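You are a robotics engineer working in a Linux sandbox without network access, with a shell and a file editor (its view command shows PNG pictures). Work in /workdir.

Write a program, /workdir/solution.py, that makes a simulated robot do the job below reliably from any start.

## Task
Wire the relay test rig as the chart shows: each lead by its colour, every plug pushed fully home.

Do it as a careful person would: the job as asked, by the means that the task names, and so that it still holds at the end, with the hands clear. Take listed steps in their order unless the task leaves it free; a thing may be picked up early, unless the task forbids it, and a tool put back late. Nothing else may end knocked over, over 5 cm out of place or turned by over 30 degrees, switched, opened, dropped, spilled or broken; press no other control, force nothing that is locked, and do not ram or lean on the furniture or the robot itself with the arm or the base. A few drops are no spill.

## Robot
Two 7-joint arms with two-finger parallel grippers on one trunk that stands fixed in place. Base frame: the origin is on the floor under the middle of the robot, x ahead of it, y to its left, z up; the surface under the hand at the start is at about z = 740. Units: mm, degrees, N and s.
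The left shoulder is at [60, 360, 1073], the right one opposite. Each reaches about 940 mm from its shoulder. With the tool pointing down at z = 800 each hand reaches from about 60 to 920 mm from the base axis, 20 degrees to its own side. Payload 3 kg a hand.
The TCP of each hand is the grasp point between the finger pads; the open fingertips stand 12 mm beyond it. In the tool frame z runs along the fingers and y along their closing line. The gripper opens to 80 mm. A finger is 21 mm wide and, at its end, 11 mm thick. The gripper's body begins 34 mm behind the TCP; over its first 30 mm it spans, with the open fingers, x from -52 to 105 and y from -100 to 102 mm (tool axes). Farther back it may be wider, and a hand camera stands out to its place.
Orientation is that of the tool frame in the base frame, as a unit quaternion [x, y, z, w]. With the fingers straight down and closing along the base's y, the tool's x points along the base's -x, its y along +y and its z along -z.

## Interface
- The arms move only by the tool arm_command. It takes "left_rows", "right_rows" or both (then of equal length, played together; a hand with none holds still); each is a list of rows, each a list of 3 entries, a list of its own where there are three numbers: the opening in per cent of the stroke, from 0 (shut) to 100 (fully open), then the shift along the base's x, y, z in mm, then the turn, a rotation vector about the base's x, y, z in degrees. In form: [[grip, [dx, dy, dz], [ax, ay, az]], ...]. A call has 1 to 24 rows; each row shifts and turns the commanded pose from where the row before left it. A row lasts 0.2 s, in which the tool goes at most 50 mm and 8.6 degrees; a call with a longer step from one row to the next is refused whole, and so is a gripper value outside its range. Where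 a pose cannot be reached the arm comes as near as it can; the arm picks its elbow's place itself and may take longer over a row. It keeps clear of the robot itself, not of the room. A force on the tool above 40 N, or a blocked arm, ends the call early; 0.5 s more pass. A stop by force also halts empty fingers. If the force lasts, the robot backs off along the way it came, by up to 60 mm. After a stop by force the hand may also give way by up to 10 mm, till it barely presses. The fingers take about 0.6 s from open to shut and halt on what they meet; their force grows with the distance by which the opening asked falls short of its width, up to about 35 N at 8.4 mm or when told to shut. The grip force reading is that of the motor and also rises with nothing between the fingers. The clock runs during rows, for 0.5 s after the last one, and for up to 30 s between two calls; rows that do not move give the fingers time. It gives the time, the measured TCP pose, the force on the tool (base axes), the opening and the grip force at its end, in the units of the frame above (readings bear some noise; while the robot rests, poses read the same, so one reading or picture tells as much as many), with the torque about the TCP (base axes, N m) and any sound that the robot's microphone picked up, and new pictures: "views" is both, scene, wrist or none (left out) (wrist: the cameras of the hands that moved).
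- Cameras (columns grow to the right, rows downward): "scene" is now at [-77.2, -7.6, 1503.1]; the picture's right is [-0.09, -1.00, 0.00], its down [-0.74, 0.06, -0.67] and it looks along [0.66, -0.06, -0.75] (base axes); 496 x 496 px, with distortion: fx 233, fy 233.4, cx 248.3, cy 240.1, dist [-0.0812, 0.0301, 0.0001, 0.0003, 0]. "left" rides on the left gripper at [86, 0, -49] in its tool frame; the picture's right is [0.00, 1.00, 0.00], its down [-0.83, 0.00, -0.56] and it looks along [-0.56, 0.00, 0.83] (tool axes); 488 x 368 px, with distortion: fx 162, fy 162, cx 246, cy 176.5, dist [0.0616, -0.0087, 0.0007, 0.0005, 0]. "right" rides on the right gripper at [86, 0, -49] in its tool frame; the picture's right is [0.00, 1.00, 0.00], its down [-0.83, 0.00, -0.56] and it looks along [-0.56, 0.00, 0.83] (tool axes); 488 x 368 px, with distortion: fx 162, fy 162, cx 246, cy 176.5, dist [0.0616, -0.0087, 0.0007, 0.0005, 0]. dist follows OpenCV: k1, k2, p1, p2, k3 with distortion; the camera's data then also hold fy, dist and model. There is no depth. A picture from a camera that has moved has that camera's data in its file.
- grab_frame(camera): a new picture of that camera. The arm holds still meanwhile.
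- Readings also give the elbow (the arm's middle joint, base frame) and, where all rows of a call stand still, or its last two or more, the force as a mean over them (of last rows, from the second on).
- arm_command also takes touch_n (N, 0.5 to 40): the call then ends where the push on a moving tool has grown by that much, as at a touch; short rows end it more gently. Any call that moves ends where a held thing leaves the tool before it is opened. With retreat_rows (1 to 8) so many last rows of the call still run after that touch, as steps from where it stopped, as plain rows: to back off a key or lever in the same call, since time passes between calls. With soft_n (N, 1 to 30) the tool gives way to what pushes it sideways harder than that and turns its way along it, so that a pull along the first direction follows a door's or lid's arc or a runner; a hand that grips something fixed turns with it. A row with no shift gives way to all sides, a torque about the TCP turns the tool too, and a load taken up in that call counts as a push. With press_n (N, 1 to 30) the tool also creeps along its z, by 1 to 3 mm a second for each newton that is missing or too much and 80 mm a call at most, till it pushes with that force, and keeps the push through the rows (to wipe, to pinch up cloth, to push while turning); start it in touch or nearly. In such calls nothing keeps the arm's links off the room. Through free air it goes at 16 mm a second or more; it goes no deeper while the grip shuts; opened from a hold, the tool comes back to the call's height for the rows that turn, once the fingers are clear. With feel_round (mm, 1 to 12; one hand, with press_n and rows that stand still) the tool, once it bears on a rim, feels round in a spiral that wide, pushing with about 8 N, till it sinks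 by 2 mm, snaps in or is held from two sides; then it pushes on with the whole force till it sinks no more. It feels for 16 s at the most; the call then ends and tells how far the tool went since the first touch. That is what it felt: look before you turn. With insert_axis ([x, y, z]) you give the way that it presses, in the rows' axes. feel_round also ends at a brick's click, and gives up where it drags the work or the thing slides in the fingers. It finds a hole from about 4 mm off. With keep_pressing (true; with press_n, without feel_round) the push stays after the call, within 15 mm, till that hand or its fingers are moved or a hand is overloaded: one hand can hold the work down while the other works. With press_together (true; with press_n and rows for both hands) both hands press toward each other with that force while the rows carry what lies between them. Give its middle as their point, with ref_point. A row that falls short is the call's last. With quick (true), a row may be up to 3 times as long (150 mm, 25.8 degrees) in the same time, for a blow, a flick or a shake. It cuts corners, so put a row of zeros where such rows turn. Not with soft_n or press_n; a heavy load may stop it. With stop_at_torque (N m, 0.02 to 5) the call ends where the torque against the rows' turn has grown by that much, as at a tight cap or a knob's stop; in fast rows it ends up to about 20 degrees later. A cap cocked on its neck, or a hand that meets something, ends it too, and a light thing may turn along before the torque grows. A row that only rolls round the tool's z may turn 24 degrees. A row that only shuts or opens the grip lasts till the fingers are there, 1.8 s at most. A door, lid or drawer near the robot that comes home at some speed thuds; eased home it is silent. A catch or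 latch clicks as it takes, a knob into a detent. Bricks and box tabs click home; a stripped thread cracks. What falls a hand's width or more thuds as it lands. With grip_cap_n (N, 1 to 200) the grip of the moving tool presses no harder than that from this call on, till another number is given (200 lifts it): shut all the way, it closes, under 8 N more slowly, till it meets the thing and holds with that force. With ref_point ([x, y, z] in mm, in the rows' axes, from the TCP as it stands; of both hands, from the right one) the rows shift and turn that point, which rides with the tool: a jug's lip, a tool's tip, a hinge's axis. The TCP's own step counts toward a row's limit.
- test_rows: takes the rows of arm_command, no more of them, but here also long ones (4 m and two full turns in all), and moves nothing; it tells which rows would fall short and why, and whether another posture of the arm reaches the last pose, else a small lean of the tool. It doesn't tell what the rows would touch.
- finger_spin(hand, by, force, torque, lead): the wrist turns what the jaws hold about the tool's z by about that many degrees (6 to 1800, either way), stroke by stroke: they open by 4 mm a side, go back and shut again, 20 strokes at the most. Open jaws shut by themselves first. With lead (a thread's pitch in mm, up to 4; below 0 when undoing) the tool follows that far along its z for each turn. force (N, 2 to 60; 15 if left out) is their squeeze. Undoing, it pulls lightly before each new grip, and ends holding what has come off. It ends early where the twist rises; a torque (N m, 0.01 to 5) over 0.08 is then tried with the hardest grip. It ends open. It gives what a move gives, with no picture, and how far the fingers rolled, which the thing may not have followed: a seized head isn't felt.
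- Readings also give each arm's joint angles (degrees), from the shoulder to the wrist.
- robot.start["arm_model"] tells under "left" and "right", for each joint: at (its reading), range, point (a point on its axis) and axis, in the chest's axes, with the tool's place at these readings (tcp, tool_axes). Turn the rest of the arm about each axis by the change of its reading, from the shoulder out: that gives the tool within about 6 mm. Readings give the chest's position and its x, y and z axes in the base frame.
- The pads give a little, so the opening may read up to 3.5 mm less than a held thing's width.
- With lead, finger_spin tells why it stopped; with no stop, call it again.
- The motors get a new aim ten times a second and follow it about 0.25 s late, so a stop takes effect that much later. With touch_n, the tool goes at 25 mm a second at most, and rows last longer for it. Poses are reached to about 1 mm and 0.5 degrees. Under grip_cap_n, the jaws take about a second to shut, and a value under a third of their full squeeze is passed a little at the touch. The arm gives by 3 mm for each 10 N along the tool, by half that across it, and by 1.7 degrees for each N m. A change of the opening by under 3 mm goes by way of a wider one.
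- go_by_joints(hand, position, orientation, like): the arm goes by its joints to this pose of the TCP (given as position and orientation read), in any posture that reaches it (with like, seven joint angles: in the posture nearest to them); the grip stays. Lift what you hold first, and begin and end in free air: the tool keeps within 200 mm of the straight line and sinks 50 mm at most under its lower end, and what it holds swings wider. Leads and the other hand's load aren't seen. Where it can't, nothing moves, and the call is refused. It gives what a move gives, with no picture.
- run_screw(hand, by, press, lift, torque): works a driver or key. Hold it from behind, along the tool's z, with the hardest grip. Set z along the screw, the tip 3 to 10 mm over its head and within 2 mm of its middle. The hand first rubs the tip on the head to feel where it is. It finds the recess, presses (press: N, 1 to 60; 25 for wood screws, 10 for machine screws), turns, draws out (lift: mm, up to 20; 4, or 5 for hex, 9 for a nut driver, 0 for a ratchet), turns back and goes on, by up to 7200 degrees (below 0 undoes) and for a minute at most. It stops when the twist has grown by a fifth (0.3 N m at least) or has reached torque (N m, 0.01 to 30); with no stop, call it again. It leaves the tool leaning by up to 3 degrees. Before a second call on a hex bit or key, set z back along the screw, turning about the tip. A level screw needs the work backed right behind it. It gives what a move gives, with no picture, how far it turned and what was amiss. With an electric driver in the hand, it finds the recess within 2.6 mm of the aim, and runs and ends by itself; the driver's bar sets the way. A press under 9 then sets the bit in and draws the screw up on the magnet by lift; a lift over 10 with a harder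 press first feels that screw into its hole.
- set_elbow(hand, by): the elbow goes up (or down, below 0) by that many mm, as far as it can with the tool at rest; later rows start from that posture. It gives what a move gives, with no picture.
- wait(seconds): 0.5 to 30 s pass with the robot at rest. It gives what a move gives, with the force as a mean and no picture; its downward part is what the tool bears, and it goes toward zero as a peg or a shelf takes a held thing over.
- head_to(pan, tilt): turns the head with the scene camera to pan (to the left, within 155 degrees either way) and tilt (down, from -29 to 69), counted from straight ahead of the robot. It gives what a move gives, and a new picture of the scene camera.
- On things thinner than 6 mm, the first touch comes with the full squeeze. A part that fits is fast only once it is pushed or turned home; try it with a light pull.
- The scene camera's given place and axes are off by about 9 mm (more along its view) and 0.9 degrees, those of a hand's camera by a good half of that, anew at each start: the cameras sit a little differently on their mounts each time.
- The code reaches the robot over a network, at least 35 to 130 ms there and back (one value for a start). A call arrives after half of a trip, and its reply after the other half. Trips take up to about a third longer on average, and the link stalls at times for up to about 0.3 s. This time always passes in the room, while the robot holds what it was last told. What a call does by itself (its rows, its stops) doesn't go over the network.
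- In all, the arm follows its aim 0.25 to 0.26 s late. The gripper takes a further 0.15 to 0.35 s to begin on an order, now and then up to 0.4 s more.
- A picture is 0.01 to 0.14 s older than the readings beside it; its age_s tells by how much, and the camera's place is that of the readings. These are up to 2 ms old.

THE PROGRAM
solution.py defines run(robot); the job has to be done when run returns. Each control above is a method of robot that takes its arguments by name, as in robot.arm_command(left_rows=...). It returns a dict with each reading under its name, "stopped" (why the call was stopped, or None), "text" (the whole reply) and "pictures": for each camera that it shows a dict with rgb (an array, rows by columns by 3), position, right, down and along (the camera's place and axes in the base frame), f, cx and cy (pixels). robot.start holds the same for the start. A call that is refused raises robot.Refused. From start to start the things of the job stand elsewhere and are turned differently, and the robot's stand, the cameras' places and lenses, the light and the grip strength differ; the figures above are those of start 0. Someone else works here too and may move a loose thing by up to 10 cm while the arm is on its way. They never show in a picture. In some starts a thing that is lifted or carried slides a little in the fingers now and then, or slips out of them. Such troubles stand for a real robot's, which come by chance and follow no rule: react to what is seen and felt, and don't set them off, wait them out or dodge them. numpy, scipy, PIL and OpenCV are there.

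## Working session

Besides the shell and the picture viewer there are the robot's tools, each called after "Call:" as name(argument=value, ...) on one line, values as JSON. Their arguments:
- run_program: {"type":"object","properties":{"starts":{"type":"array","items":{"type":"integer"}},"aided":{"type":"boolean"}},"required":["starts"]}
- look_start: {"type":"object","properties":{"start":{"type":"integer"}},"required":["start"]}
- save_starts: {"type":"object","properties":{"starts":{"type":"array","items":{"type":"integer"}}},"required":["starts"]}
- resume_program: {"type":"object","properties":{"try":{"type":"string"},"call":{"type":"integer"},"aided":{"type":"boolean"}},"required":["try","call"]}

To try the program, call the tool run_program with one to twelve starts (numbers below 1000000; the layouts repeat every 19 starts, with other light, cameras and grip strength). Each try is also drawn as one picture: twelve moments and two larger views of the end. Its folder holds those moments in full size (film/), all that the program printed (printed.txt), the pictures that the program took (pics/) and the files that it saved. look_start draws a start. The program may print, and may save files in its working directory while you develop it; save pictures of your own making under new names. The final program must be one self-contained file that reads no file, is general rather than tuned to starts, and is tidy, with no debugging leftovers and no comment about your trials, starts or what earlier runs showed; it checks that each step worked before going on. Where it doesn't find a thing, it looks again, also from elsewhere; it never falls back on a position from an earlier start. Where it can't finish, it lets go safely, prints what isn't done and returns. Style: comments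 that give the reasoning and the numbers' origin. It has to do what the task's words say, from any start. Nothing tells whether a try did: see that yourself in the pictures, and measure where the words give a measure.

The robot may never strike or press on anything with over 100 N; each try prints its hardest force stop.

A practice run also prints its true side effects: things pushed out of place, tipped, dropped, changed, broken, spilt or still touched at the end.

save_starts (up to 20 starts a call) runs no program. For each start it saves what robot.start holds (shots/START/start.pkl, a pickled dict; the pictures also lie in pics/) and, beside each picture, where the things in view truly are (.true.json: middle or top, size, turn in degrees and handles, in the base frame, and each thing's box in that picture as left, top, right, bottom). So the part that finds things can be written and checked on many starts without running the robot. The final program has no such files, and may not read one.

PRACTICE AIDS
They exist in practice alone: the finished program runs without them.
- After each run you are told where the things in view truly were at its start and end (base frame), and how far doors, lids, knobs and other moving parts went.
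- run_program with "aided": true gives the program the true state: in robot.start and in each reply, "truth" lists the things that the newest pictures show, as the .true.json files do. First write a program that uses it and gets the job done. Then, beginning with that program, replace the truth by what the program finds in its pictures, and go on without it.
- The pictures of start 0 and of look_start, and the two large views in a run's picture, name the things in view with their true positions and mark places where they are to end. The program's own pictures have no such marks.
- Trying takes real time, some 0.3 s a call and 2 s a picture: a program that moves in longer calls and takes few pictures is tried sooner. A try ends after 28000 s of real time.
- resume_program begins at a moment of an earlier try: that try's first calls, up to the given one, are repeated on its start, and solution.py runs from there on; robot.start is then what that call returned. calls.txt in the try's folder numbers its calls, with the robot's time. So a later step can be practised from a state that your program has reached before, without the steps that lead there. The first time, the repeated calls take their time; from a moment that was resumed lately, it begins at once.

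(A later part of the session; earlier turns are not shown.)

View /workdir/tmp/a.png

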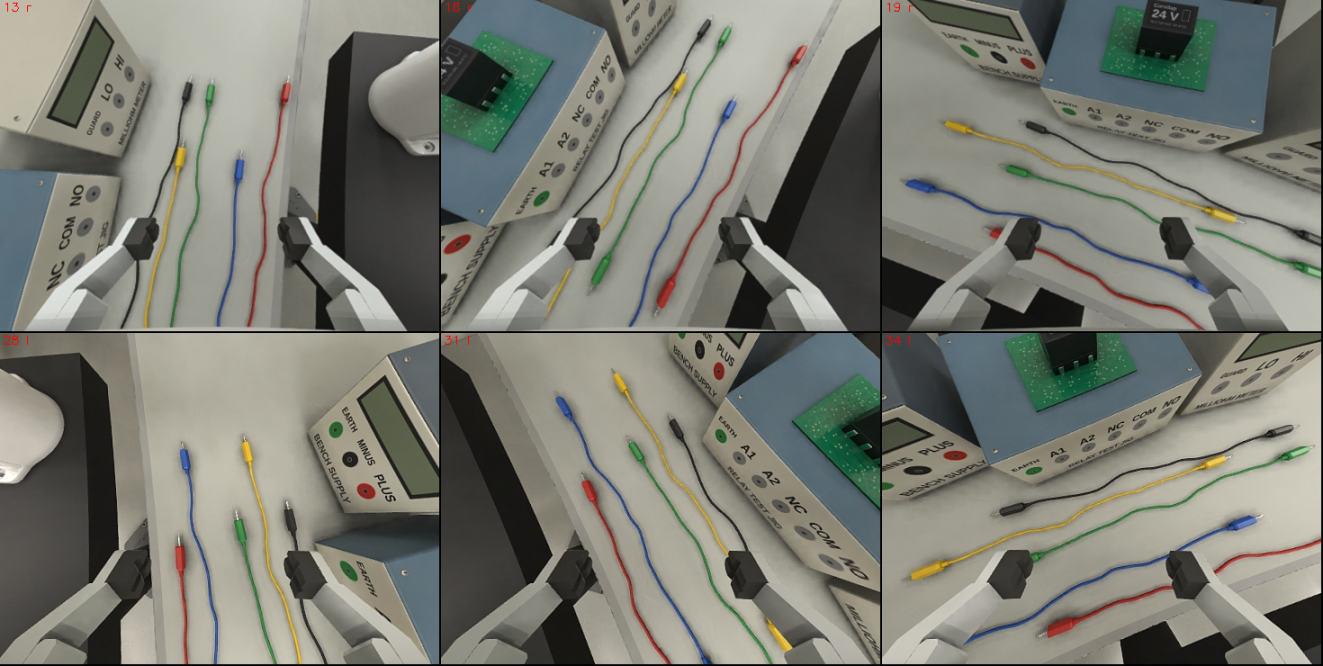

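```bash
cd /workdir && ls && wc -l src/* && cat src/a_base.py src/b_rig.py
```

```text
__pycache__
dev
pics
runs
shots
solution.py
src
start0
tmp
  137 src/a_base.py
  162 src/b_rig.py
   38 src/c_chart.py
  159 src/d_leads.py
  163 src/e_arm.py
   42 src/f_hand.py
  417 src/g_job.py
 1118 total
from collections import namedtuple

import cv2
import numpy as np
from scipy.ndimage import map_coordinates
from scipy.optimize import least_squares
from scipy.spatial import cKDTree
from scipy.spatial.transform import Rotation

# ---------------------------------------------------------------------------
# Sizes of the equipment (mm), measured on it with the hand cameras.
# ---------------------------------------------------------------------------
TABLE = 740.0
SOCKET_Z = TABLE + 52.0      # all sockets sit in one row at this height
DISC = 10.5                  # radius of the coloured disc round a socket's hole
# Per instrument: width, depth, height, socket pitch, and its terminals from
# left to right with their disc colours. The chart lists them in this order.
INSTRUMENTS = {
    'supply': (150, 190, 125, 45.0, (('EARTH', 'green'), ('MINUS', 'black'), ('PLUS', 'red'))),
    'jig': (250, 160, 100, 40.0, (('EARTH', 'green'), ('A1', 'grey'), ('A2', 'grey'),
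                                  ('NC', 'grey'), ('COM', 'grey'), ('NO', 'grey'))),
    'meter': (160, 190, 125, 45.0, (('GUARD', 'grey'), ('LO', 'grey'), ('HI', 'grey'))),
}
# A plug, from the shoulder where the pin leaves its six-sided body.
PIN, BODY, BOOT, PLUG_RADIUS = 18.0, 34.0, 8.0, 6.0
CABLE = 410.0
COLOURS = ('green', 'black', 'red', 'yellow', 'blue')
UP = np.array([0.0, 0.0, 1.0])


def along(heading):
    """Level unit vector(s) of a heading in degrees, counted from x toward y."""
    h = np.radians(heading)
    return np.stack([np.cos(h), np.sin(h), np.zeros_like(h, dtype=float)], -1)


def wrap(angle):
    return (angle + 180.0) % 360.0 - 180.0


def at_height(point, z):
    return np.array([point[0], point[1], z], float)


def tool_axes(heading, lean):
    """Fingers tipped by lean from straight down toward the heading, with the
    camera on that side, so that it looks down on what they hold."""
    a, t = along(heading), np.radians(lean)
    x, z = a * np.cos(t) + UP * np.sin(t), a * np.sin(t) - UP * np.cos(t)
    return np.stack([x, np.cross(z, x), z], 1)


# ---------------------------------------------------------------------------
# Pictures
# ---------------------------------------------------------------------------
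class View:
    """A picture with its camera. mount is the camera's error on its bracket
    (shift in mm and turn in degrees, camera axes); it is shared between the
    views of one camera, so all of them profit when it is refined."""

    def __init__(self, reply, camera, mount):
        pic = reply['pictures'][camera]
        self.camera, self.mount = camera, mount
        self.rgb = np.asarray(pic['rgb'], np.float32)
        self.given = np.array(pic['position'], float), np.array([pic['right'], pic['down'], pic['along']], float)
        self.focal = np.array([pic['f'], pic.get('fy', pic['f'])], float)
        self.centre = np.array([pic['cx'], pic['cy']], float)
        self.dist = np.array(pic.get('dist', [0.0] * 5), float)
        self.free = np.ones(self.rgb.shape[:2], np.uint8)
        if camera != 'scene':
            self.tcp = np.array(reply[camera + '_position'], float)
            self.axes = Rotation.from_quat(reply[camera + '_orientation']).as_matrix()
            self.opening = reply[camera + '_grip_width']
            self.mask_fingers()

    def pose(self, mount=None):
        m = self.mount if mount is None else mount
        place, axes = self.given
        return place + m[:3] @ axes, Rotation.from_rotvec(m[3:], degrees=True).as_matrix().T @ axes

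    def project(self, points, mount=None):
        """Pixels of points; far outside the picture for those out of view."""
        place, axes = self.pose(mount)
        c = (np.asarray(points, float) - place) @ axes.T
        depth = np.maximum(c[..., 2], 1e-3)
        x, y = c[..., 0] / depth, c[..., 1] / depth
        r2 = np.minimum(x * x + y * y, 5.0)     # the lens model folds back farther out
        k1, k2, p1, p2, k3 = self.dist
        gain = 1 + r2 * (k1 + r2 * (k2 + r2 * k3))
        x, y = np.clip(x, -3, 3), np.clip(y, -3, 3)
        u = x * gain + 2 * p1 * x * y + p2 * (r2 + 2 * x * x)
        v = y * gain + p1 * (r2 + 2 * y * y) + 2 * p2 * x * y
        uv = np.stack([u, v], -1) * self.focal + self.centre
        uv[c[..., 2] < 1.0] = -1000.0
        return uv

    def sample(self, points):
        """Colours at points, and whether each is in view and not behind a finger."""
        uv = self.project(points).astype(np.float32)
        shape = uv.shape[:-1]
        uv = uv.reshape(-1, 2)
        count = len(uv)
        uv = np.pad(uv, ((0, -count % 512), (0, 0))).reshape(-1, 512, 2)
        rgb = cv2.remap(self.rgb, uv, None, cv2.INTER_CUBIC, borderMode=cv2.BORDER_REPLICATE)
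        seen = cv2.remap(self.free, uv, None, cv2.INTER_NEAREST)
        return (np.maximum(rgb.reshape(-1, 3)[:count], 1.0).reshape(*shape, 3),
                seen.ravel()[:count].reshape(shape) > 0)

    def mask_fingers(self):
        """Blank the fingers: outlines (half width, from and to beyond the
        opening, z) of tip and shank in the tool frame, with a rim to spare."""
        sections = ((11, -1, 12, 13), (12, -1, 15, -9), (13, 9, 27, -24), (15, 12, 38, -38))
        self.free[:] = 1
        for side in (-1, 1):
            for pair in zip(sections, sections[1:]):
                corners = [[sx * w, side * (self.opening / 2 + y), z]
                           for w, y0, y1, z in pair for y in (y0, y1) for sx in (-1, 1)]
                uv = self.project(self.tcp + np.array(corners) @ self.axes.T)
                cv2.fillConvexPoly(self.free, cv2.convexHull(uv.round().astype(np.int32)), 0)
        self.free[-36:] = 0      # the gripper's body shows along the lower edge
        self.free = cv2.erode(self.free, np.ones((5, 5), np.uint8), borderValue=0)


def colour_shares(ratio):
    """Per lead colour, how much of each pixel it covers (0 to 1). ratio is the
    picture divided by its pale background, which takes out cast and shade."""
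    top = ratio.max(-1)
    chroma = top - ratio.min(-1)
    r, g, b = np.moveaxis(ratio, -1, 0)
    hue = np.degrees(np.arctan2(np.sqrt(3) * (g - b), 2 * r - g - b))
    coloured = np.clip((chroma - 0.05) / 0.08, 0, 1)
    # Per colour: its hue, how far that strays, and the saturation of a pixel half covered by it.
    shares = {colour: coloured * (np.abs(wrap(hue - middle)) < width) * np.clip(0.5 + (chroma / top - half) / 0.26, 0, 1)
              for colour, middle, width, half in (('red', -3, 25, 0.35), ('yellow', 47, 25, 0.40),
                                                  ('green', 130, 42, 0.24), ('blue', 222, 35, 0.32))}
    shares['black'] = np.clip((0.70 - top) / 0.22, 0, 1) * np.clip(1 - 1.5 * coloured * (chroma / top - 0.15) / 0.25, 0, 1)
    return shares

# ---------------------------------------------------------------------------
# The instruments and their sockets
# ---------------------------------------------------------------------------
class Instrument:
    """pose is x, y of the front panel's middle and the heading into the panel."""

    def __init__(self, name, pose):
        self.name, self.pose = name, np.array(pose, float)
        self.width, self.depth, self.height, self.pitch, self.terminals = INSTRUMENTS[name]
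        self.filled = {}     # terminal number: colour of the plug in it

    @property
    def heading(self):
        return self.pose[2]

    def sockets(self, pose=None):
        x, y, heading = self.pose if pose is None else pose
        count = len(self.terminals)
        left = ((count - 1) / 2 - np.arange(count)) * self.pitch
        return np.array([x, y, SOCKET_Z]) + left[:, None] * along(heading + 90)

    def local(self, points):
        """Points as (into the panel, to the left, above the table)."""
        axes = np.stack([along(self.heading), along(self.heading + 90), UP], 1)
        return (points - at_height(self.pose, TABLE)) @ axes

    def distance(self, points):
        c = self.local(points)
        out = np.stack([np.abs(c[..., 0] - self.depth / 2) - self.depth / 2,
                        np.abs(c[..., 1]) - self.width / 2, c[..., 2] - self.height], -1)
        return np.linalg.norm(np.maximum(out, 0), axis=-1) + np.minimum(out.max(-1), 0)

    def hides(self, eye, points, spare=0.0):
        """Whether the case, grown by spare, lies between the eye and the points."""
        a = self.local(eye)
        d = self.local(points) - a
        d[np.abs(d) < 1e-6] = 1e-6
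        t0 = (np.array([-spare, -self.width / 2 - spare, -50]) - a) / d
        t1 = (np.array([self.depth + spare, self.width / 2 + spare, self.height + spare]) - a) / d
        enter, leave = np.minimum(t0, t1).max(-1), np.maximum(t0, t1).min(-1)
        return (enter < leave) & (enter < 1) & (leave > 0)


def rough_jig(view):
    """Middle of the jig's front panel to about 25 mm, from the head camera:
    the green circuit board on the pale blue lid. None if there is none."""
    step, lid = 4.0, TABLE + INSTRUMENTS['jig'][2]
    x, y = np.meshgrid(np.arange(350, 1150, step), np.arange(-600, 600, step), indexing='ij')
    rgb, seen = view.sample(np.stack([x, y, np.full_like(x, lid)], -1))
    middle = seen & (x < 870) & (np.abs(y) < 400)
    if not middle.any():
        return None
    r, g, b = np.moveaxis(rgb / np.median(rgb[middle], 0), -1, 0)
    green = np.clip((g - np.maximum(r, b)) / 0.12, 0, 1) * seen
    blue = np.clip((b - r) / 0.15, 0, 1) * (b > g) * seen
    score = cv2.blur(green, (25, 19)) * cv2.blur(blue, (61, 39))     # board 100 x 76, lid 244 x 156
    best = np.unravel_index(score.argmax(), score.shape)
    if score[best] < 0.04:
        return None
    return np.array([x[best] - INSTRUMENTS['jig'][1] / 2, y[best]])


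def disc_evidence(view, centres, heading):
    """How much each point looks like the middle of a socket's disc (-0.5 to 1,
    0 where unseen), per disc colour. Every disc is darker than the panel round
    it in red or in green, all the way round; lettering isn't."""
    turn = np.arange(8) * np.pi / 4
    ring = np.cos(turn)[:, None] * along(heading + 90) + np.sin(turn)[:, None] * UP
    rgb, seen = view.sample(centres[..., None, :] + np.concatenate([0.6 * DISC * ring, 1.35 * DISC * ring]))
    level = np.log(rgb[..., :2].min(-1))
    rise = np.sort(level[..., 8:] - level[..., :8], -1)
    score = np.clip((rise[..., 0] + rise[..., 1]) / 0.3, -0.5, 1)
    r, g, b = np.moveaxis(np.log(rgb[..., :8, :].mean(-2) / rgb[..., 8:, :].mean(-2)), -1, 0)
    fits = {'green': g - r > 0.25, 'red': r - g > 0.35}
    plain = ~fits['green'] & ~fits['red']
    fits.update(black=plain & (g < -0.55), grey=plain & (g > -0.75))
    return {colour: np.where(fit, score, np.minimum(score, 0)) * seen.all(-1) for colour, fit in fits.items()}


def find_row(views, name, near, reach, headings, slack=0):
    """Best pose of an instrument's row of sockets within reach (x, y) of near,
    with each disc's evidence. slack (grid steps) lets the views disagree."""
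    step, row = 2.0, Instrument(name, (0, 0, 0))
    rim = np.max([np.abs(row.sockets((0, 0, h))[0, :2]) for h in headings], 0) + 2 * step
    xs, ys = (np.arange(-r, r + step, step) + c for c, r in zip(near, reach + rim))
    grid = np.stack(np.meshgrid(xs, ys, [SOCKET_Z], indexing='ij'), -1)[:, :, 0]
    maps = {}
    for view in views:
        for colour, score in disc_evidence(view, grid, float(np.mean(headings))).items():
            score = cv2.dilate(score.astype(np.float32), np.ones((2 * slack + 1,) * 2, np.uint8))
            maps[colour] = maps.get(colour, 0) + score
    i, j = (rim / step).astype(int)
    best = None
    for heading in headings:
        offsets = (row.sockets((0, 0, heading))[:, :2] / step).round().astype(int)
        parts = np.array([maps[colour][i + di:len(xs) - i + di, j + dj:len(ys) - j + dj]
                          for (di, dj), (_, colour) in zip(offsets, row.terminals)])
        total = cv2.blur(np.minimum(parts, 1 + 0.3 * parts).sum(0), (3, 3))
        a, b = np.unravel_index(total.argmax(), total.shape)
        if best is None or total[a, b] > best[0]:
            best = total[a, b], np.array([xs[i + a], ys[j + b], heading]), parts[:, a, b]
    return best[1:]


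def sight_sockets(view, box, reach=14.0):
    """[(view, box, terminal number, pixel)] for the discs that show whole."""
    eye = view.pose()[0]
    pose, evidence = find_row([view], box.name, box.pose[:2], reach, box.heading + np.array([-3.0, 0.0, 3.0]))
    across, up = np.meshgrid(*[np.arange(-16, 16.1, 0.5)] * 2)
    left, found = along(pose[2] + 90), []
    for k, centre in enumerate(box.sockets(pose)):
        sight = centre - eye
        if k in box.filled or evidence[k] < 0.5 or sight @ along(pose[2]) < 0.3 * np.linalg.norm(sight):
            continue
        for _ in range(3):
            rgb, seen = view.sample(centre + across[..., None] * left + up[..., None] * UP)
            level, radius = rgb[..., :2].min(-1), np.hypot(across, up)
            panel = np.median(level[(radius > DISC + 2) & (radius < DISC + 4.5)])
            disc = np.median(level[(radius > 5) & (radius < DISC - 2)])
            share = np.clip(((panel - level) / max(panel - disc, 1.0) - 0.25) * 2, 0, 1)
            share[radius < 5] = 1.0     # the metal collar and the hole
            share[radius > DISC + 3] = 0.0
            shift = np.array([(share * across).sum(), (share * up).sum()]) / share.sum()
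            centre = centre + shift[0] * left + shift[1] * UP
        area = share.sum() * 0.25 / (np.pi * DISC ** 2)
        if seen[radius < DISC + 3].all() and 0.75 < area < 1.3 and np.hypot(*shift) < 0.5:
            found.append((view, box, k, view.project(centre[None])[0]))
    return found


def adjust(sightings, boxes, mounts):
    """Fit the instruments' poses and the hand cameras' mounts to the sighted
    discs, in place. A mount is known to about 4 mm (8 along the view) and 0.6
    degrees, a disc's middle to 0.3 pixels. Returns each sighting's miss in pixels."""
    start = np.concatenate([box.pose for box in boxes] + list(mounts.values()))
    count = 3 * len(boxes)
    spread = np.concatenate([np.tile([30.0, 30.0, 10.0], len(boxes)), np.tile([4.0, 4.0, 8.0, 0.6, 0.6, 0.6], len(mounts))])
    prior = np.concatenate([start[:count], np.zeros(6 * len(mounts))])
    groups = {}
    for n, (view, box, k, pixel) in enumerate(sightings):
        groups.setdefault((view, box), []).append(n)
    number = np.array([s[2] for s in sightings])
    pixels = np.array([s[3] for s in sightings])

    def misses(values):
        pose = dict(zip(boxes, values[:count].reshape(-1, 3)))
        mount = dict(zip(mounts, values[count:].reshape(-1, 6)))
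        out = np.zeros((len(sightings), 2))
        for (view, box), ns in groups.items():
            out[ns] = view.project(box.sockets(pose[box])[number[ns]], mount.get(view.camera)) - pixels[ns]
        return out

    fit = start
    for loss in ('soft_l1', 'cauchy'):
        fit = least_squares(lambda v: np.concatenate([misses(v).ravel() / 0.3, (v - prior) / spread]),
                            fit, loss=loss, f_scale=2.5, x_scale=spread).x
    for box, pose in zip(boxes, fit[:count].reshape(-1, 3)):
        box.pose = pose
    for mount, values in zip(mounts.values(), fit[count:].reshape(-1, 6)):
        mount[:] = values
    return np.linalg.norm(misses(fit), axis=1)
```

```bash
cd /workdir && cat src/g_job.py
```

```text
# ---------------------------------------------------------------------------
# Grips
# ---------------------------------------------------------------------------
GRIP_Z = TABLE + 16.7       # TCP height at which the leaning fingertips just miss the table
CARRY_Z = TABLE + 95.0      # the fingers pass over the plugs that are in their sockets
STAND_OFF = 105.0           # from this far before its panel the camera sees a socket well
SHOULDER = 23.0             # from the TCP to the shoulder: the fingers end 7 mm short of the panel
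# Ways to hold a plug: its heading less the hand's, then the opening, where on the
# body the TCP goes, and the widths that tell of a good hold. Only the first one
# can plug in. The palm is 200 mm wide, so a plug that lies along a panel is taken
# from corner to corner instead, pin and lead passing beside the fingertips, and is
# laid down again where there is room.
HOLDS = {0: (22.0, BODY / 2 - SHOULDER, (11.3, 15.0)), 180: (22.0, 0.0, (10.5, 18.0)),
         **{turn: (54.0, -2.0, (24.0, 42.0)) for turn in (70, -70, 110, -110)}}
Socket = namedtuple('Socket', 'box number')
Grip = namedtuple('Grip', 'plug arm turn pose socket cost')


def grip_pose(middle, heading, turn):
    return Pose(at_height(middle + HOLDS[turn][1] * along(heading), GRIP_Z), heading - turn)


def socket_pose(socket, distance, z):
    point = socket.box.sockets()[socket.number] - distance * along(socket.box.heading)
    return Pose(at_height(point, z), socket.box.heading)


def clutter(bench, colour, middles, headings, turn):
    """How badly other leads are in the way of a hold: about 1 for a lead under a fingertip."""
    opening, offset, _ = HOLDS[turn]
    headings = np.asarray(headings, float)
    tcp = middles + offset * along(headings)
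    finger = patch(np.linspace(-9, 9, 7), np.linspace(7, opening / 2 + 13, 8))
    body = patch(np.linspace(-20, 30, 18), (-8, 0, 8))
    under = [bench.others(colour, placed(finger * (1, side), tcp, headings - turn)).mean(-1) for side in (1, -1)]
    return 6 * (under[0] + under[1]) + 8 * bench.others(colour, placed(body, middles, headings)).mean(-1)


def held_shoulder(view, colour, drop):
    """How far the shoulder of a plug held in line stands before the TCP, and how
    far to its left; None if no plug shows there. drop is its depth under the TCP."""
    heading = np.degrees(np.arctan2(view.axes[0, 1], -view.axes[1, 1]))
    ahead = np.arange(10, 40, 0.5)
    share = plug_profile(view, colour, view.tcp - drop * UP, heading, ahead)
    filled = share[:, 13:28].mean(1) > 0.7
    if not filled[8:14].all() or filled.all():
        return None
    end = 8 + np.argmin(filled[8:])
    cut = share[end - 6:end - 2].mean(0)
    return ahead[end], cut @ np.arange(-10, 10.1, 0.5) / cut.sum()


# ---------------------------------------------------------------------------
# The job
# ---------------------------------------------------------------------------
class Job:
    def __init__(self, robot):
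        self.robot = robot
        self.arms = [Arm(robot, side) for side in ('left', 'right')]
        self.boxes, self.wiring, self.bench = [], None, None
        self.setbacks = []      # grips that came to nothing
        self.current = None     # colour of the lead in work

    def use(self, arm):
        """The arms share the space before the panels, so they take turns."""
        for other in self.arms:
            if other is not arm:
                other.park()

    def look_from(self, arm, *poses):
        """A picture from the first of the poses that the arm gets to, or None."""
        self.use(arm)
        for pose in poses:
            if arm.travel(pose):
                return arm.look()
        return None

    # -- Finding things ------------------------------------------------------
    def find_jig(self):
        front = rough_jig(View(self.robot.start, 'scene', np.zeros(6)))
        for arm in self.arms:
            arm.park()
        for pan, tilt in ((0, 48), (0, 38), (20, 48), (-20, 48)):
            if front is None:
                front = rough_jig(View(self.robot.head_to(pan=pan, tilt=tilt), 'scene', np.zeros(6)))
        return front

    def find_instruments(self, front, back):
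        """Sights the sockets with both hands from three sides each, which also
        tells how the cameras sit. back moves the lookouts away from the panels."""
        views = []
        for arm in reversed(self.arms):
            for dx, dy, heading in ((-160, 130, 80), (-160, -10, 60), (-130, 20, -20)):
                point = at_height(front + (dx - back, dy * arm.sign), HIGH + 10 + abs(back))
                views.append(self.look_from(arm, Pose(point, heading * arm.sign)))
        views = [view for view in views if view]
        boxes = []
        # The supply stands about 240 mm to the left of the jig, the meter as far to its right.
        for name, dy in (('jig', 0), ('supply', 240), ('meter', -240)):
            near = boxes[0].pose[:2] + (0, dy) if boxes else front
            pose, evidence = find_row(views, name, near, np.array([80.0, 70.0]) + abs(back), np.arange(-35, 36, 2.5), slack=2)
            say(name, pose, evidence)
            if np.sort(evidence)[1] < 0.5:
                return False
            boxes.append(Instrument(name, pose))
        for _ in range(2):
            sightings = [s for view in views for box in boxes for s in sight_sockets(view, box)]
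            if {s[1] for s in sightings} != set(boxes):
                return False
            misses = adjust(sightings, boxes, {arm.side: arm.mount for arm in self.arms})
        say('survey', len(misses), 'median %.2f max %.2f' % (np.median(misses), misses.max()), [b.pose for b in boxes], [a.mount for a in self.arms])
        if np.percentile(misses, 80) > 1.0:      # something was moved meanwhile
            return False
        self.boxes, self.bench = boxes, Bench(boxes)
        for view in views:
            view.mask_fingers()
            self.bench.update(view)
        return True

    def read_wiring(self):
        jig = self.boxes[0]
        for arm, dx, dy, z in ((0, -20, 30, 340), (0, -70, 60, 320), (1, -20, -30, 340), (1, -90, -60, 360)):
            view = self.look_from(self.arms[arm], Pose(at_height(jig.pose[:2] + (dx, dy), TABLE + z), 0.0, 80.0))
            chart = view and read_chart(view, jig)
            if chart:
                named = {box.name: box for box in self.boxes}
                self.wiring = {colour: [Socket(named[name], k) for name, k in ends] for colour, ends in chart.items()}
                say(chart)
                return True
        return False

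    def overview(self, arm, shift=(0, 0, 0)):
        """Looks over the arm's half of the bench."""
        point = at_height(self.bench.middle + (-175, 150 * arm.sign), HIGH + 50) + np.multiply(shift, (1, arm.sign, 1))
        view = self.look_from(arm, *(Pose(point, heading * arm.sign, 32.0) for heading in (25, 60, 90)))
        if view:
            self.bench.update(view)

    def resight(self, view, socket):
        """Brings an instrument's pose up to date; False if this socket didn't show."""
        sightings = sight_sockets(view, socket.box)
        if socket.number not in [s[2] for s in sightings]:
            return False
        before = socket.box.pose.copy()
        misses = adjust(sightings, [socket.box], {})
        say('  resight', socket.box.name, len(sightings), socket.box.pose - before, misses)
        return True

    # -- Choosing ------------------------------------------------------------
    def empty(self, colour):
        return [socket for socket in self.wiring[colour] if socket.number not in socket.box.filled]

    def socket_for(self, plug):
        """A lead's left end goes to its left socket, so that it needn't be turned round."""
        empty = self.empty(plug.colour)
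        twins = [p for p in self.bench.plugs[plug.colour] if p is not plug]
        left = plug.middle[1] > twins[0].middle[1] if twins else plug.heading > 0
        return empty[0 if left else -1]

    def can_plug(self, arm, socket):
        pose = socket_pose(socket, SHOULDER, SOCKET_Z)
        return arm.strain(pose.point, pose.heading) < np.inf

    def grip(self, plug, arm, turn, walls):
        """This hold on a plug with what speaks against it, or None if it can't be done."""
        pose = grip_pose(plug.middle, plug.heading, turn)
        pose = pose._replace(heading=wrap(pose.heading - 20 * arm.sign) + 20 * arm.sign)
        strain = float(arm.strain(pose.point, pose.heading))
        room = clearance(walls, pose, HOLDS[turn][0])
        if strain == np.inf or room < 3:
            return None
        socket = self.socket_for(plug)
        cost = strain + float(clutter(self.bench, plug.colour, plug.middle, plug.heading, turn)) + max(10 - room, 0) / 10
        cost += 0.0 if turn == 0 and self.can_plug(arm, socket) else 1.0 if turn in (0, 180) else 1.3
        for old in self.setbacks:
            if old.plug.colour == plug.colour and np.linalg.norm(old.plug.middle - plug.middle) < 20:
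                cost += 1.5 if (old.arm, old.turn) == (arm, turn) else 0.3
        return Grip(plug, arm, turn, pose, socket, cost)

    def choose(self):
        """The next grip. Leads near the panels go first, since the plugs in the
        sockets will later bar the way to them, and a lead once begun is finished."""
        walls, ranked = obstacles(self.boxes), []
        for colour, plugs in self.bench.plugs.items():
            for plug in plugs:
                grips = [g for arm in self.arms for turn in HOLDS if (g := self.grip(plug, arm, turn, walls))]
                if not grips:
                    continue
                best = min(grips, key=lambda g: g.cost)
                gap = min(box.distance(p.middle) for box in self.boxes for p in plugs)
                pulled = (best.socket.box.sockets()[best.socket.number] - plug.middle) @ along(plug.heading)
                urgency = max(170 - gap, 0) / 50 + 1.5 * (colour == self.current) + np.clip(pulled / 500, -0.4, 0.2)
                ranked.append((best.cost - urgency + 2 * (plug.fit < 0.92), best))
        say('  ranked', [(g.plug.colour[:3], round(g.plug.middle[1]), g.arm.side[0], g.turn, round(g.cost, 1), round(float(r), 1)) for r, g in sorted(ranked, key=lambda r: r[0])])
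        return min(ranked, key=lambda r: r[0])[1] if ranked else None

    def route(self, start, end):
        """Poses from one spot to another with a plug in the hand: low, so that the
        lead stays on the table, but over the instruments where they are in the way."""
        walls = obstacles(self.boxes)
        end = end._replace(heading=start.heading + wrap(end.heading - start.heading))
        a, b = lifted(start, CARRY_Z), lifted(end, CARRY_Z)
        between = (Pose(*(p + t * (q - p) for p, q in zip(a, b))) for t in np.linspace(0.05, 0.95, 19))
        need = min(12.0, clearance(walls, a, 40.0), clearance(walls, b, 40.0))
        if all(clearance(walls, pose, 40.0) >= need for pose in between):
            return [a, b, end]
        return [lifted(start, HIGH), lifted(end, HIGH), end]

    def free_spot(self, grip, before=()):
        """The way to a free spot from which the plug can be taken in line and plugged in."""
        plug, bench, walls = grip.plug, self.bench, obstacles(self.boxes)
        # The table's edge is at least 250 mm before the panels.
        x, y, heading = (a.ravel() for a in np.meshgrid(np.arange(-210, -50, 10.0), np.arange(-440, 441, 12.0),
                                                        np.arange(-105, 106, 15.0)))
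        spots = np.c_[x + bench.middle[0], y + bench.middle[1], np.full(len(x), GRIP_Z)]
        target = grip.socket.box.sockets()[grip.socket.number]
        turned = wrap(heading - plug.heading)
        # The stiff lead swings a plug back that is turned much.
        cost = (np.linalg.norm(spots - plug.middle, axis=1) / 250 + (turned / 65) ** 2
                + np.linalg.norm(spots - target, axis=1) / 500 + np.abs(heading) / 300)
        cost += grip.arm.strain(spots, grip.pose.heading + turned)
        able = [arm for arm in self.arms if self.can_plug(arm, grip.socket)] or self.arms
        cost += 2 * np.min([arm.strain(spots, heading) for arm in able], 0)
        cost[np.linalg.norm(spots - plug.middle, axis=1) + np.abs(turned) < 45] = np.inf
        for socket in self.wiring[plug.colour]:
            if socket.number in socket.box.filled:
                cost[np.linalg.norm(spots - socket_pose(socket, BODY + BOOT, GRIP_Z).point, axis=1) > CABLE - 30] = np.inf
        for old in self.setbacks:
            cost += 0.5 * (np.linalg.norm(spots - old.plug.middle, axis=1) < 30)
        keep = np.flatnonzero(cost < np.inf)
        for turn, weight in ((0, 3.0), (grip.turn, 1.0)):
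            cost[keep] += weight * clutter(bench, plug.colour, spots[keep], heading[keep], turn)
        refused = []
        for n in keep[np.argsort(cost[keep])]:
            pose = grip_pose(spots[n], heading[n], grip.turn)
            if (any(np.linalg.norm(spots[n] - spots[m]) + abs(heading[n] - heading[m]) < 60 for m in refused)
                    or any(clearance(walls, grip_pose(spots[n], heading[n] + swing, 0), HOLDS[0][0]) < 14
                           for swing in (0, -turned[n] / 3))
                    or clearance(walls, pose, HOLDS[grip.turn][0]) < 8):
                continue
            way = self.route(before[-1] if before else grip.arm.aim, pose)
            if not grip.arm.test(*before, *way):
                say('  spot', spots[n], heading[n], 'cost %.1f' % cost[n])
                return way
            refused.append(n)
            if len(refused) == 8:
                break
        return None

    # -- Handling ------------------------------------------------------------
    def sight_plug(self, grip, radius):
        """The same grip on the plug as a new picture shows it; None if it is gone or worse off."""
        shown = [p for p in self.bench.update(grip.arm.look(), radius)
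                 if p.colour == grip.plug.colour and np.linalg.norm(p.middle - grip.plug.middle) < 40
                 and abs(wrap(p.heading - grip.plug.heading)) < 40]
        new = self.grip(shown[0], grip.arm, grip.turn, obstacles(self.boxes)) if shown else None
        say('  sighted', [(p.middle, round(p.heading), round(p.fit, 2)) for p in shown], new and round(new.cost, 2))
        if not new or new.cost > grip.cost + 1:
            return None
        return new._replace(pose=new.pose._replace(heading=grip.pose.heading + wrap(new.pose.heading - grip.pose.heading)))

    def approach(self, grip):
        """Brings the open fingers just over a plug, looking twice on the way in case it was moved."""
        arm = grip.arm
        self.use(arm)
        arm.opening = HOLDS[grip.turn][0]
        hover = grip.pose._replace(point=at_height(grip.pose.point - 25 * along(grip.pose.heading), HIGH))
        grip = arm.travel(hover) and self.sight_plug(grip, 450.0)
        if not grip or arm.test(lifted(grip.pose, HIGH), grip.pose):
            return None
        if not arm.move(lifted(grip.pose, HIGH), lifted(grip.pose, GRIP_Z + 35), mm=35, rest=1):
            return None
        return self.sight_plug(grip, 130.0)

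    def take(self, grip):
        """Grips the plug and lifts it. Returns the TCP's height at the grip, or None."""
        arm, (opening, _, (narrow, wide)) = grip.arm, HOLDS[grip.turn]
        over = lifted(grip.pose, GRIP_Z + 14)
        if not arm.move(over, mm=12, rest=1):
            return None
        arm.settle(over)
        arm.move(arm.aim._replace(point=arm.aim.point - 14 * UP), mm=4, rest=1, touch_n=3.5)
        height = arm.read('position')[2]
        say('  down', arm.read('position') - grip.pose.point, arm.read('force'))
        if height > GRIP_Z + 6:      # on top of a plug
            return None
        arm.set_grip(0.0)
        say('  shut', arm.read('grip_width'), arm.read('finger_force'), arm.read('force'), arm.read('position') - grip.pose.point)
        if narrow < arm.read('grip_width') < wide:
            self.bench.plugs[grip.plug.colour] = [p for p in self.bench.plugs[grip.plug.colour] if p is not grip.plug]
            if arm.move(lifted(arm.aim, GRIP_Z + 30), mm=12) and narrow < arm.read('grip_width') < wide:
                return height
            self.set_down(arm, opening)
        else:
            arm.set_grip(opening)
        return None

    def set_down(self, arm, opening):
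        """Lowers the hand till it or its load touches, and opens it."""
        if arm.aim.point[2] > GRIP_Z + 25:
            arm.move(lifted(arm.aim, GRIP_Z + 25), mm=20)
        arm.move(lifted(arm.aim, GRIP_Z + 0.5), mm=5, touch_n=3.5)
        arm.set_grip(opening)

    def plug_in(self, grip, drop):
        """From before the socket: finds the hole and pushes the plug home. True once it is in."""
        arm, socket, colour = grip.arm, grip.socket, grip.plug.colour
        for rise in (0.0, 4.5, -4.5):
            view = arm.look()
            held = held_shoulder(view, colour, drop)
            say('  held', held, arm.read('grip_width'), TRUTH(arm, colour))
            if not held or not SHOULDER - 4.5 < held[0] < SHOULDER + 7 or not self.resight(view, socket):
                return False
            shoulder, way = held[0], along(socket.box.heading)

            def pose(depth):
                return socket_pose(socket, shoulder + PIN - depth, SOCKET_Z + drop + rise)

            def depth():
                return (arm.read('position') - pose(0).point) @ way

            arm.heard = ''
            if arm.move(pose(-22), pose(-5), mm=18, rest=1):
                arm.settle(pose(-5))
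                say('  before', arm.read('position') - pose(-5).point, TRUTH(arm, colour), socket.box.sockets()[socket.number])
                arm.move(arm.aim._replace(point=arm.aim.point + 10 * way), mm=1.5, touch_n=3.0)
                say('  touch %.1f' % depth(), arm.read('position') - pose(depth()).point)
                arm.press(way, 10.0, 5, feel_round=5.0)
                say('  felt %.1f' % depth(), arm.read('position') - pose(depth()).point, arm.heard)
                if depth() > 6 and self.push_home(arm, way, depth):
                    return True
            if not 11 < arm.read('grip_width') < 15:
                return False
            arm.move(arm.aim._replace(point=arm.aim.point - 30 * way), mm=8)
            arm.move(socket_pose(socket, STAND_OFF, CARRY_Z), mm=25, rest=1)
        return False

    def push_home(self, arm, way, depth):
        """The spring pin takes about 8 N; the lightest instrument slides at 15."""
        for force in (10.0, 12.0, 13.5):
            arm.press(way, force, 8)
            say('  pushed %.1f' % depth(), arm.read('force'), arm.heard)
            if 'snap' in arm.heard:
                return True
        return depth() > PIN - 2

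    def handle(self, grip):
        """One plug: into its socket if it can be held in line, else to a better spot."""
        say('%.0f' % grip.arm.reply['time'], 'GRIP', grip.plug.colour, grip.plug.middle, round(grip.plug.heading), grip.arm.side, grip.turn, grip.socket.box.name, grip.socket.number)
        arm, opening = grip.arm, HOLDS[grip.turn][0]
        grip = self.approach(grip)
        if not grip:
            return False
        socket = grip.socket
        way = self.route(grip.pose, socket_pose(socket, STAND_OFF, CARRY_Z))
        direct = grip.turn == 0 and not arm.test(grip.pose, *way, socket_pose(socket, SHOULDER - 4, SOCKET_Z + 10))
        if not direct:
            way = self.free_spot(grip, [grip.pose])
        height = way and self.take(grip)
        if not height:
            return False
        self.current = grip.plug.colour
        carried = arm.move(*way[:-1], mm=32, rest=1)
        if carried and direct:
            if self.plug_in(grip, height - TABLE - PLUG_RADIUS - 0.5):
                socket.box.filled[socket.number] = grip.plug.colour
                arm.set_grip(opening)
                arm.move(socket_pose(socket, SHOULDER + 15, SOCKET_Z + 28), socket_pose(socket, 62, CARRY_Z), mm=15, rest=1)
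                arm.look()
                say('  IN', TRUTH(arm, grip.plug.colour))
                return True
            way = self.free_spot(grip._replace(plug=grip.plug._replace(middle=arm.aim.point, heading=arm.aim.heading),
                                               pose=arm.aim))
            if way:
                arm.move(*way[:-1], mm=32)
        if arm.read('grip_width') > 2:
            self.set_down(arm, opening)
        else:
            arm.set_grip(opening)
        return carried and not direct

    def wire(self):
        searches = 0
        for _ in range(45):
            if not any(self.empty(colour) for colour in COLOURS):
                return
            grip = self.choose()
            if grip:
                if not self.handle(grip):
                    say('  SETBACK')
                    self.setbacks.append(grip)
                self.overview(grip.arm)
            elif searches < 4:
                say('SEARCH')
                for arm in self.arms:
                    self.overview(arm, ((0, 0, 0), (-40, 170, 0), (60, -130, -30), (-70, 0, -30))[searches])
                searches += 1
            else:
                return

    def run(self):
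        front = self.find_jig()
        if front is None or not any(self.find_instruments(front, back) for back in (0, 30, -20)):
            return ['the instruments were not found']
        if not self.read_wiring():
            return ['the chart could not be read']
        self.wire()
        return [f'no {colour} plug in {s.box.name} {s.box.terminals[s.number][0]}' for colour in COLOURS for s in self.empty(colour)]


def run(robot):
    job = Job(robot)
    undone = job.run()
    for arm in job.arms:
        arm.park()
    print('Not done: ' + '; '.join(undone) if undone else 'The rig is wired as the chart shows.')
```

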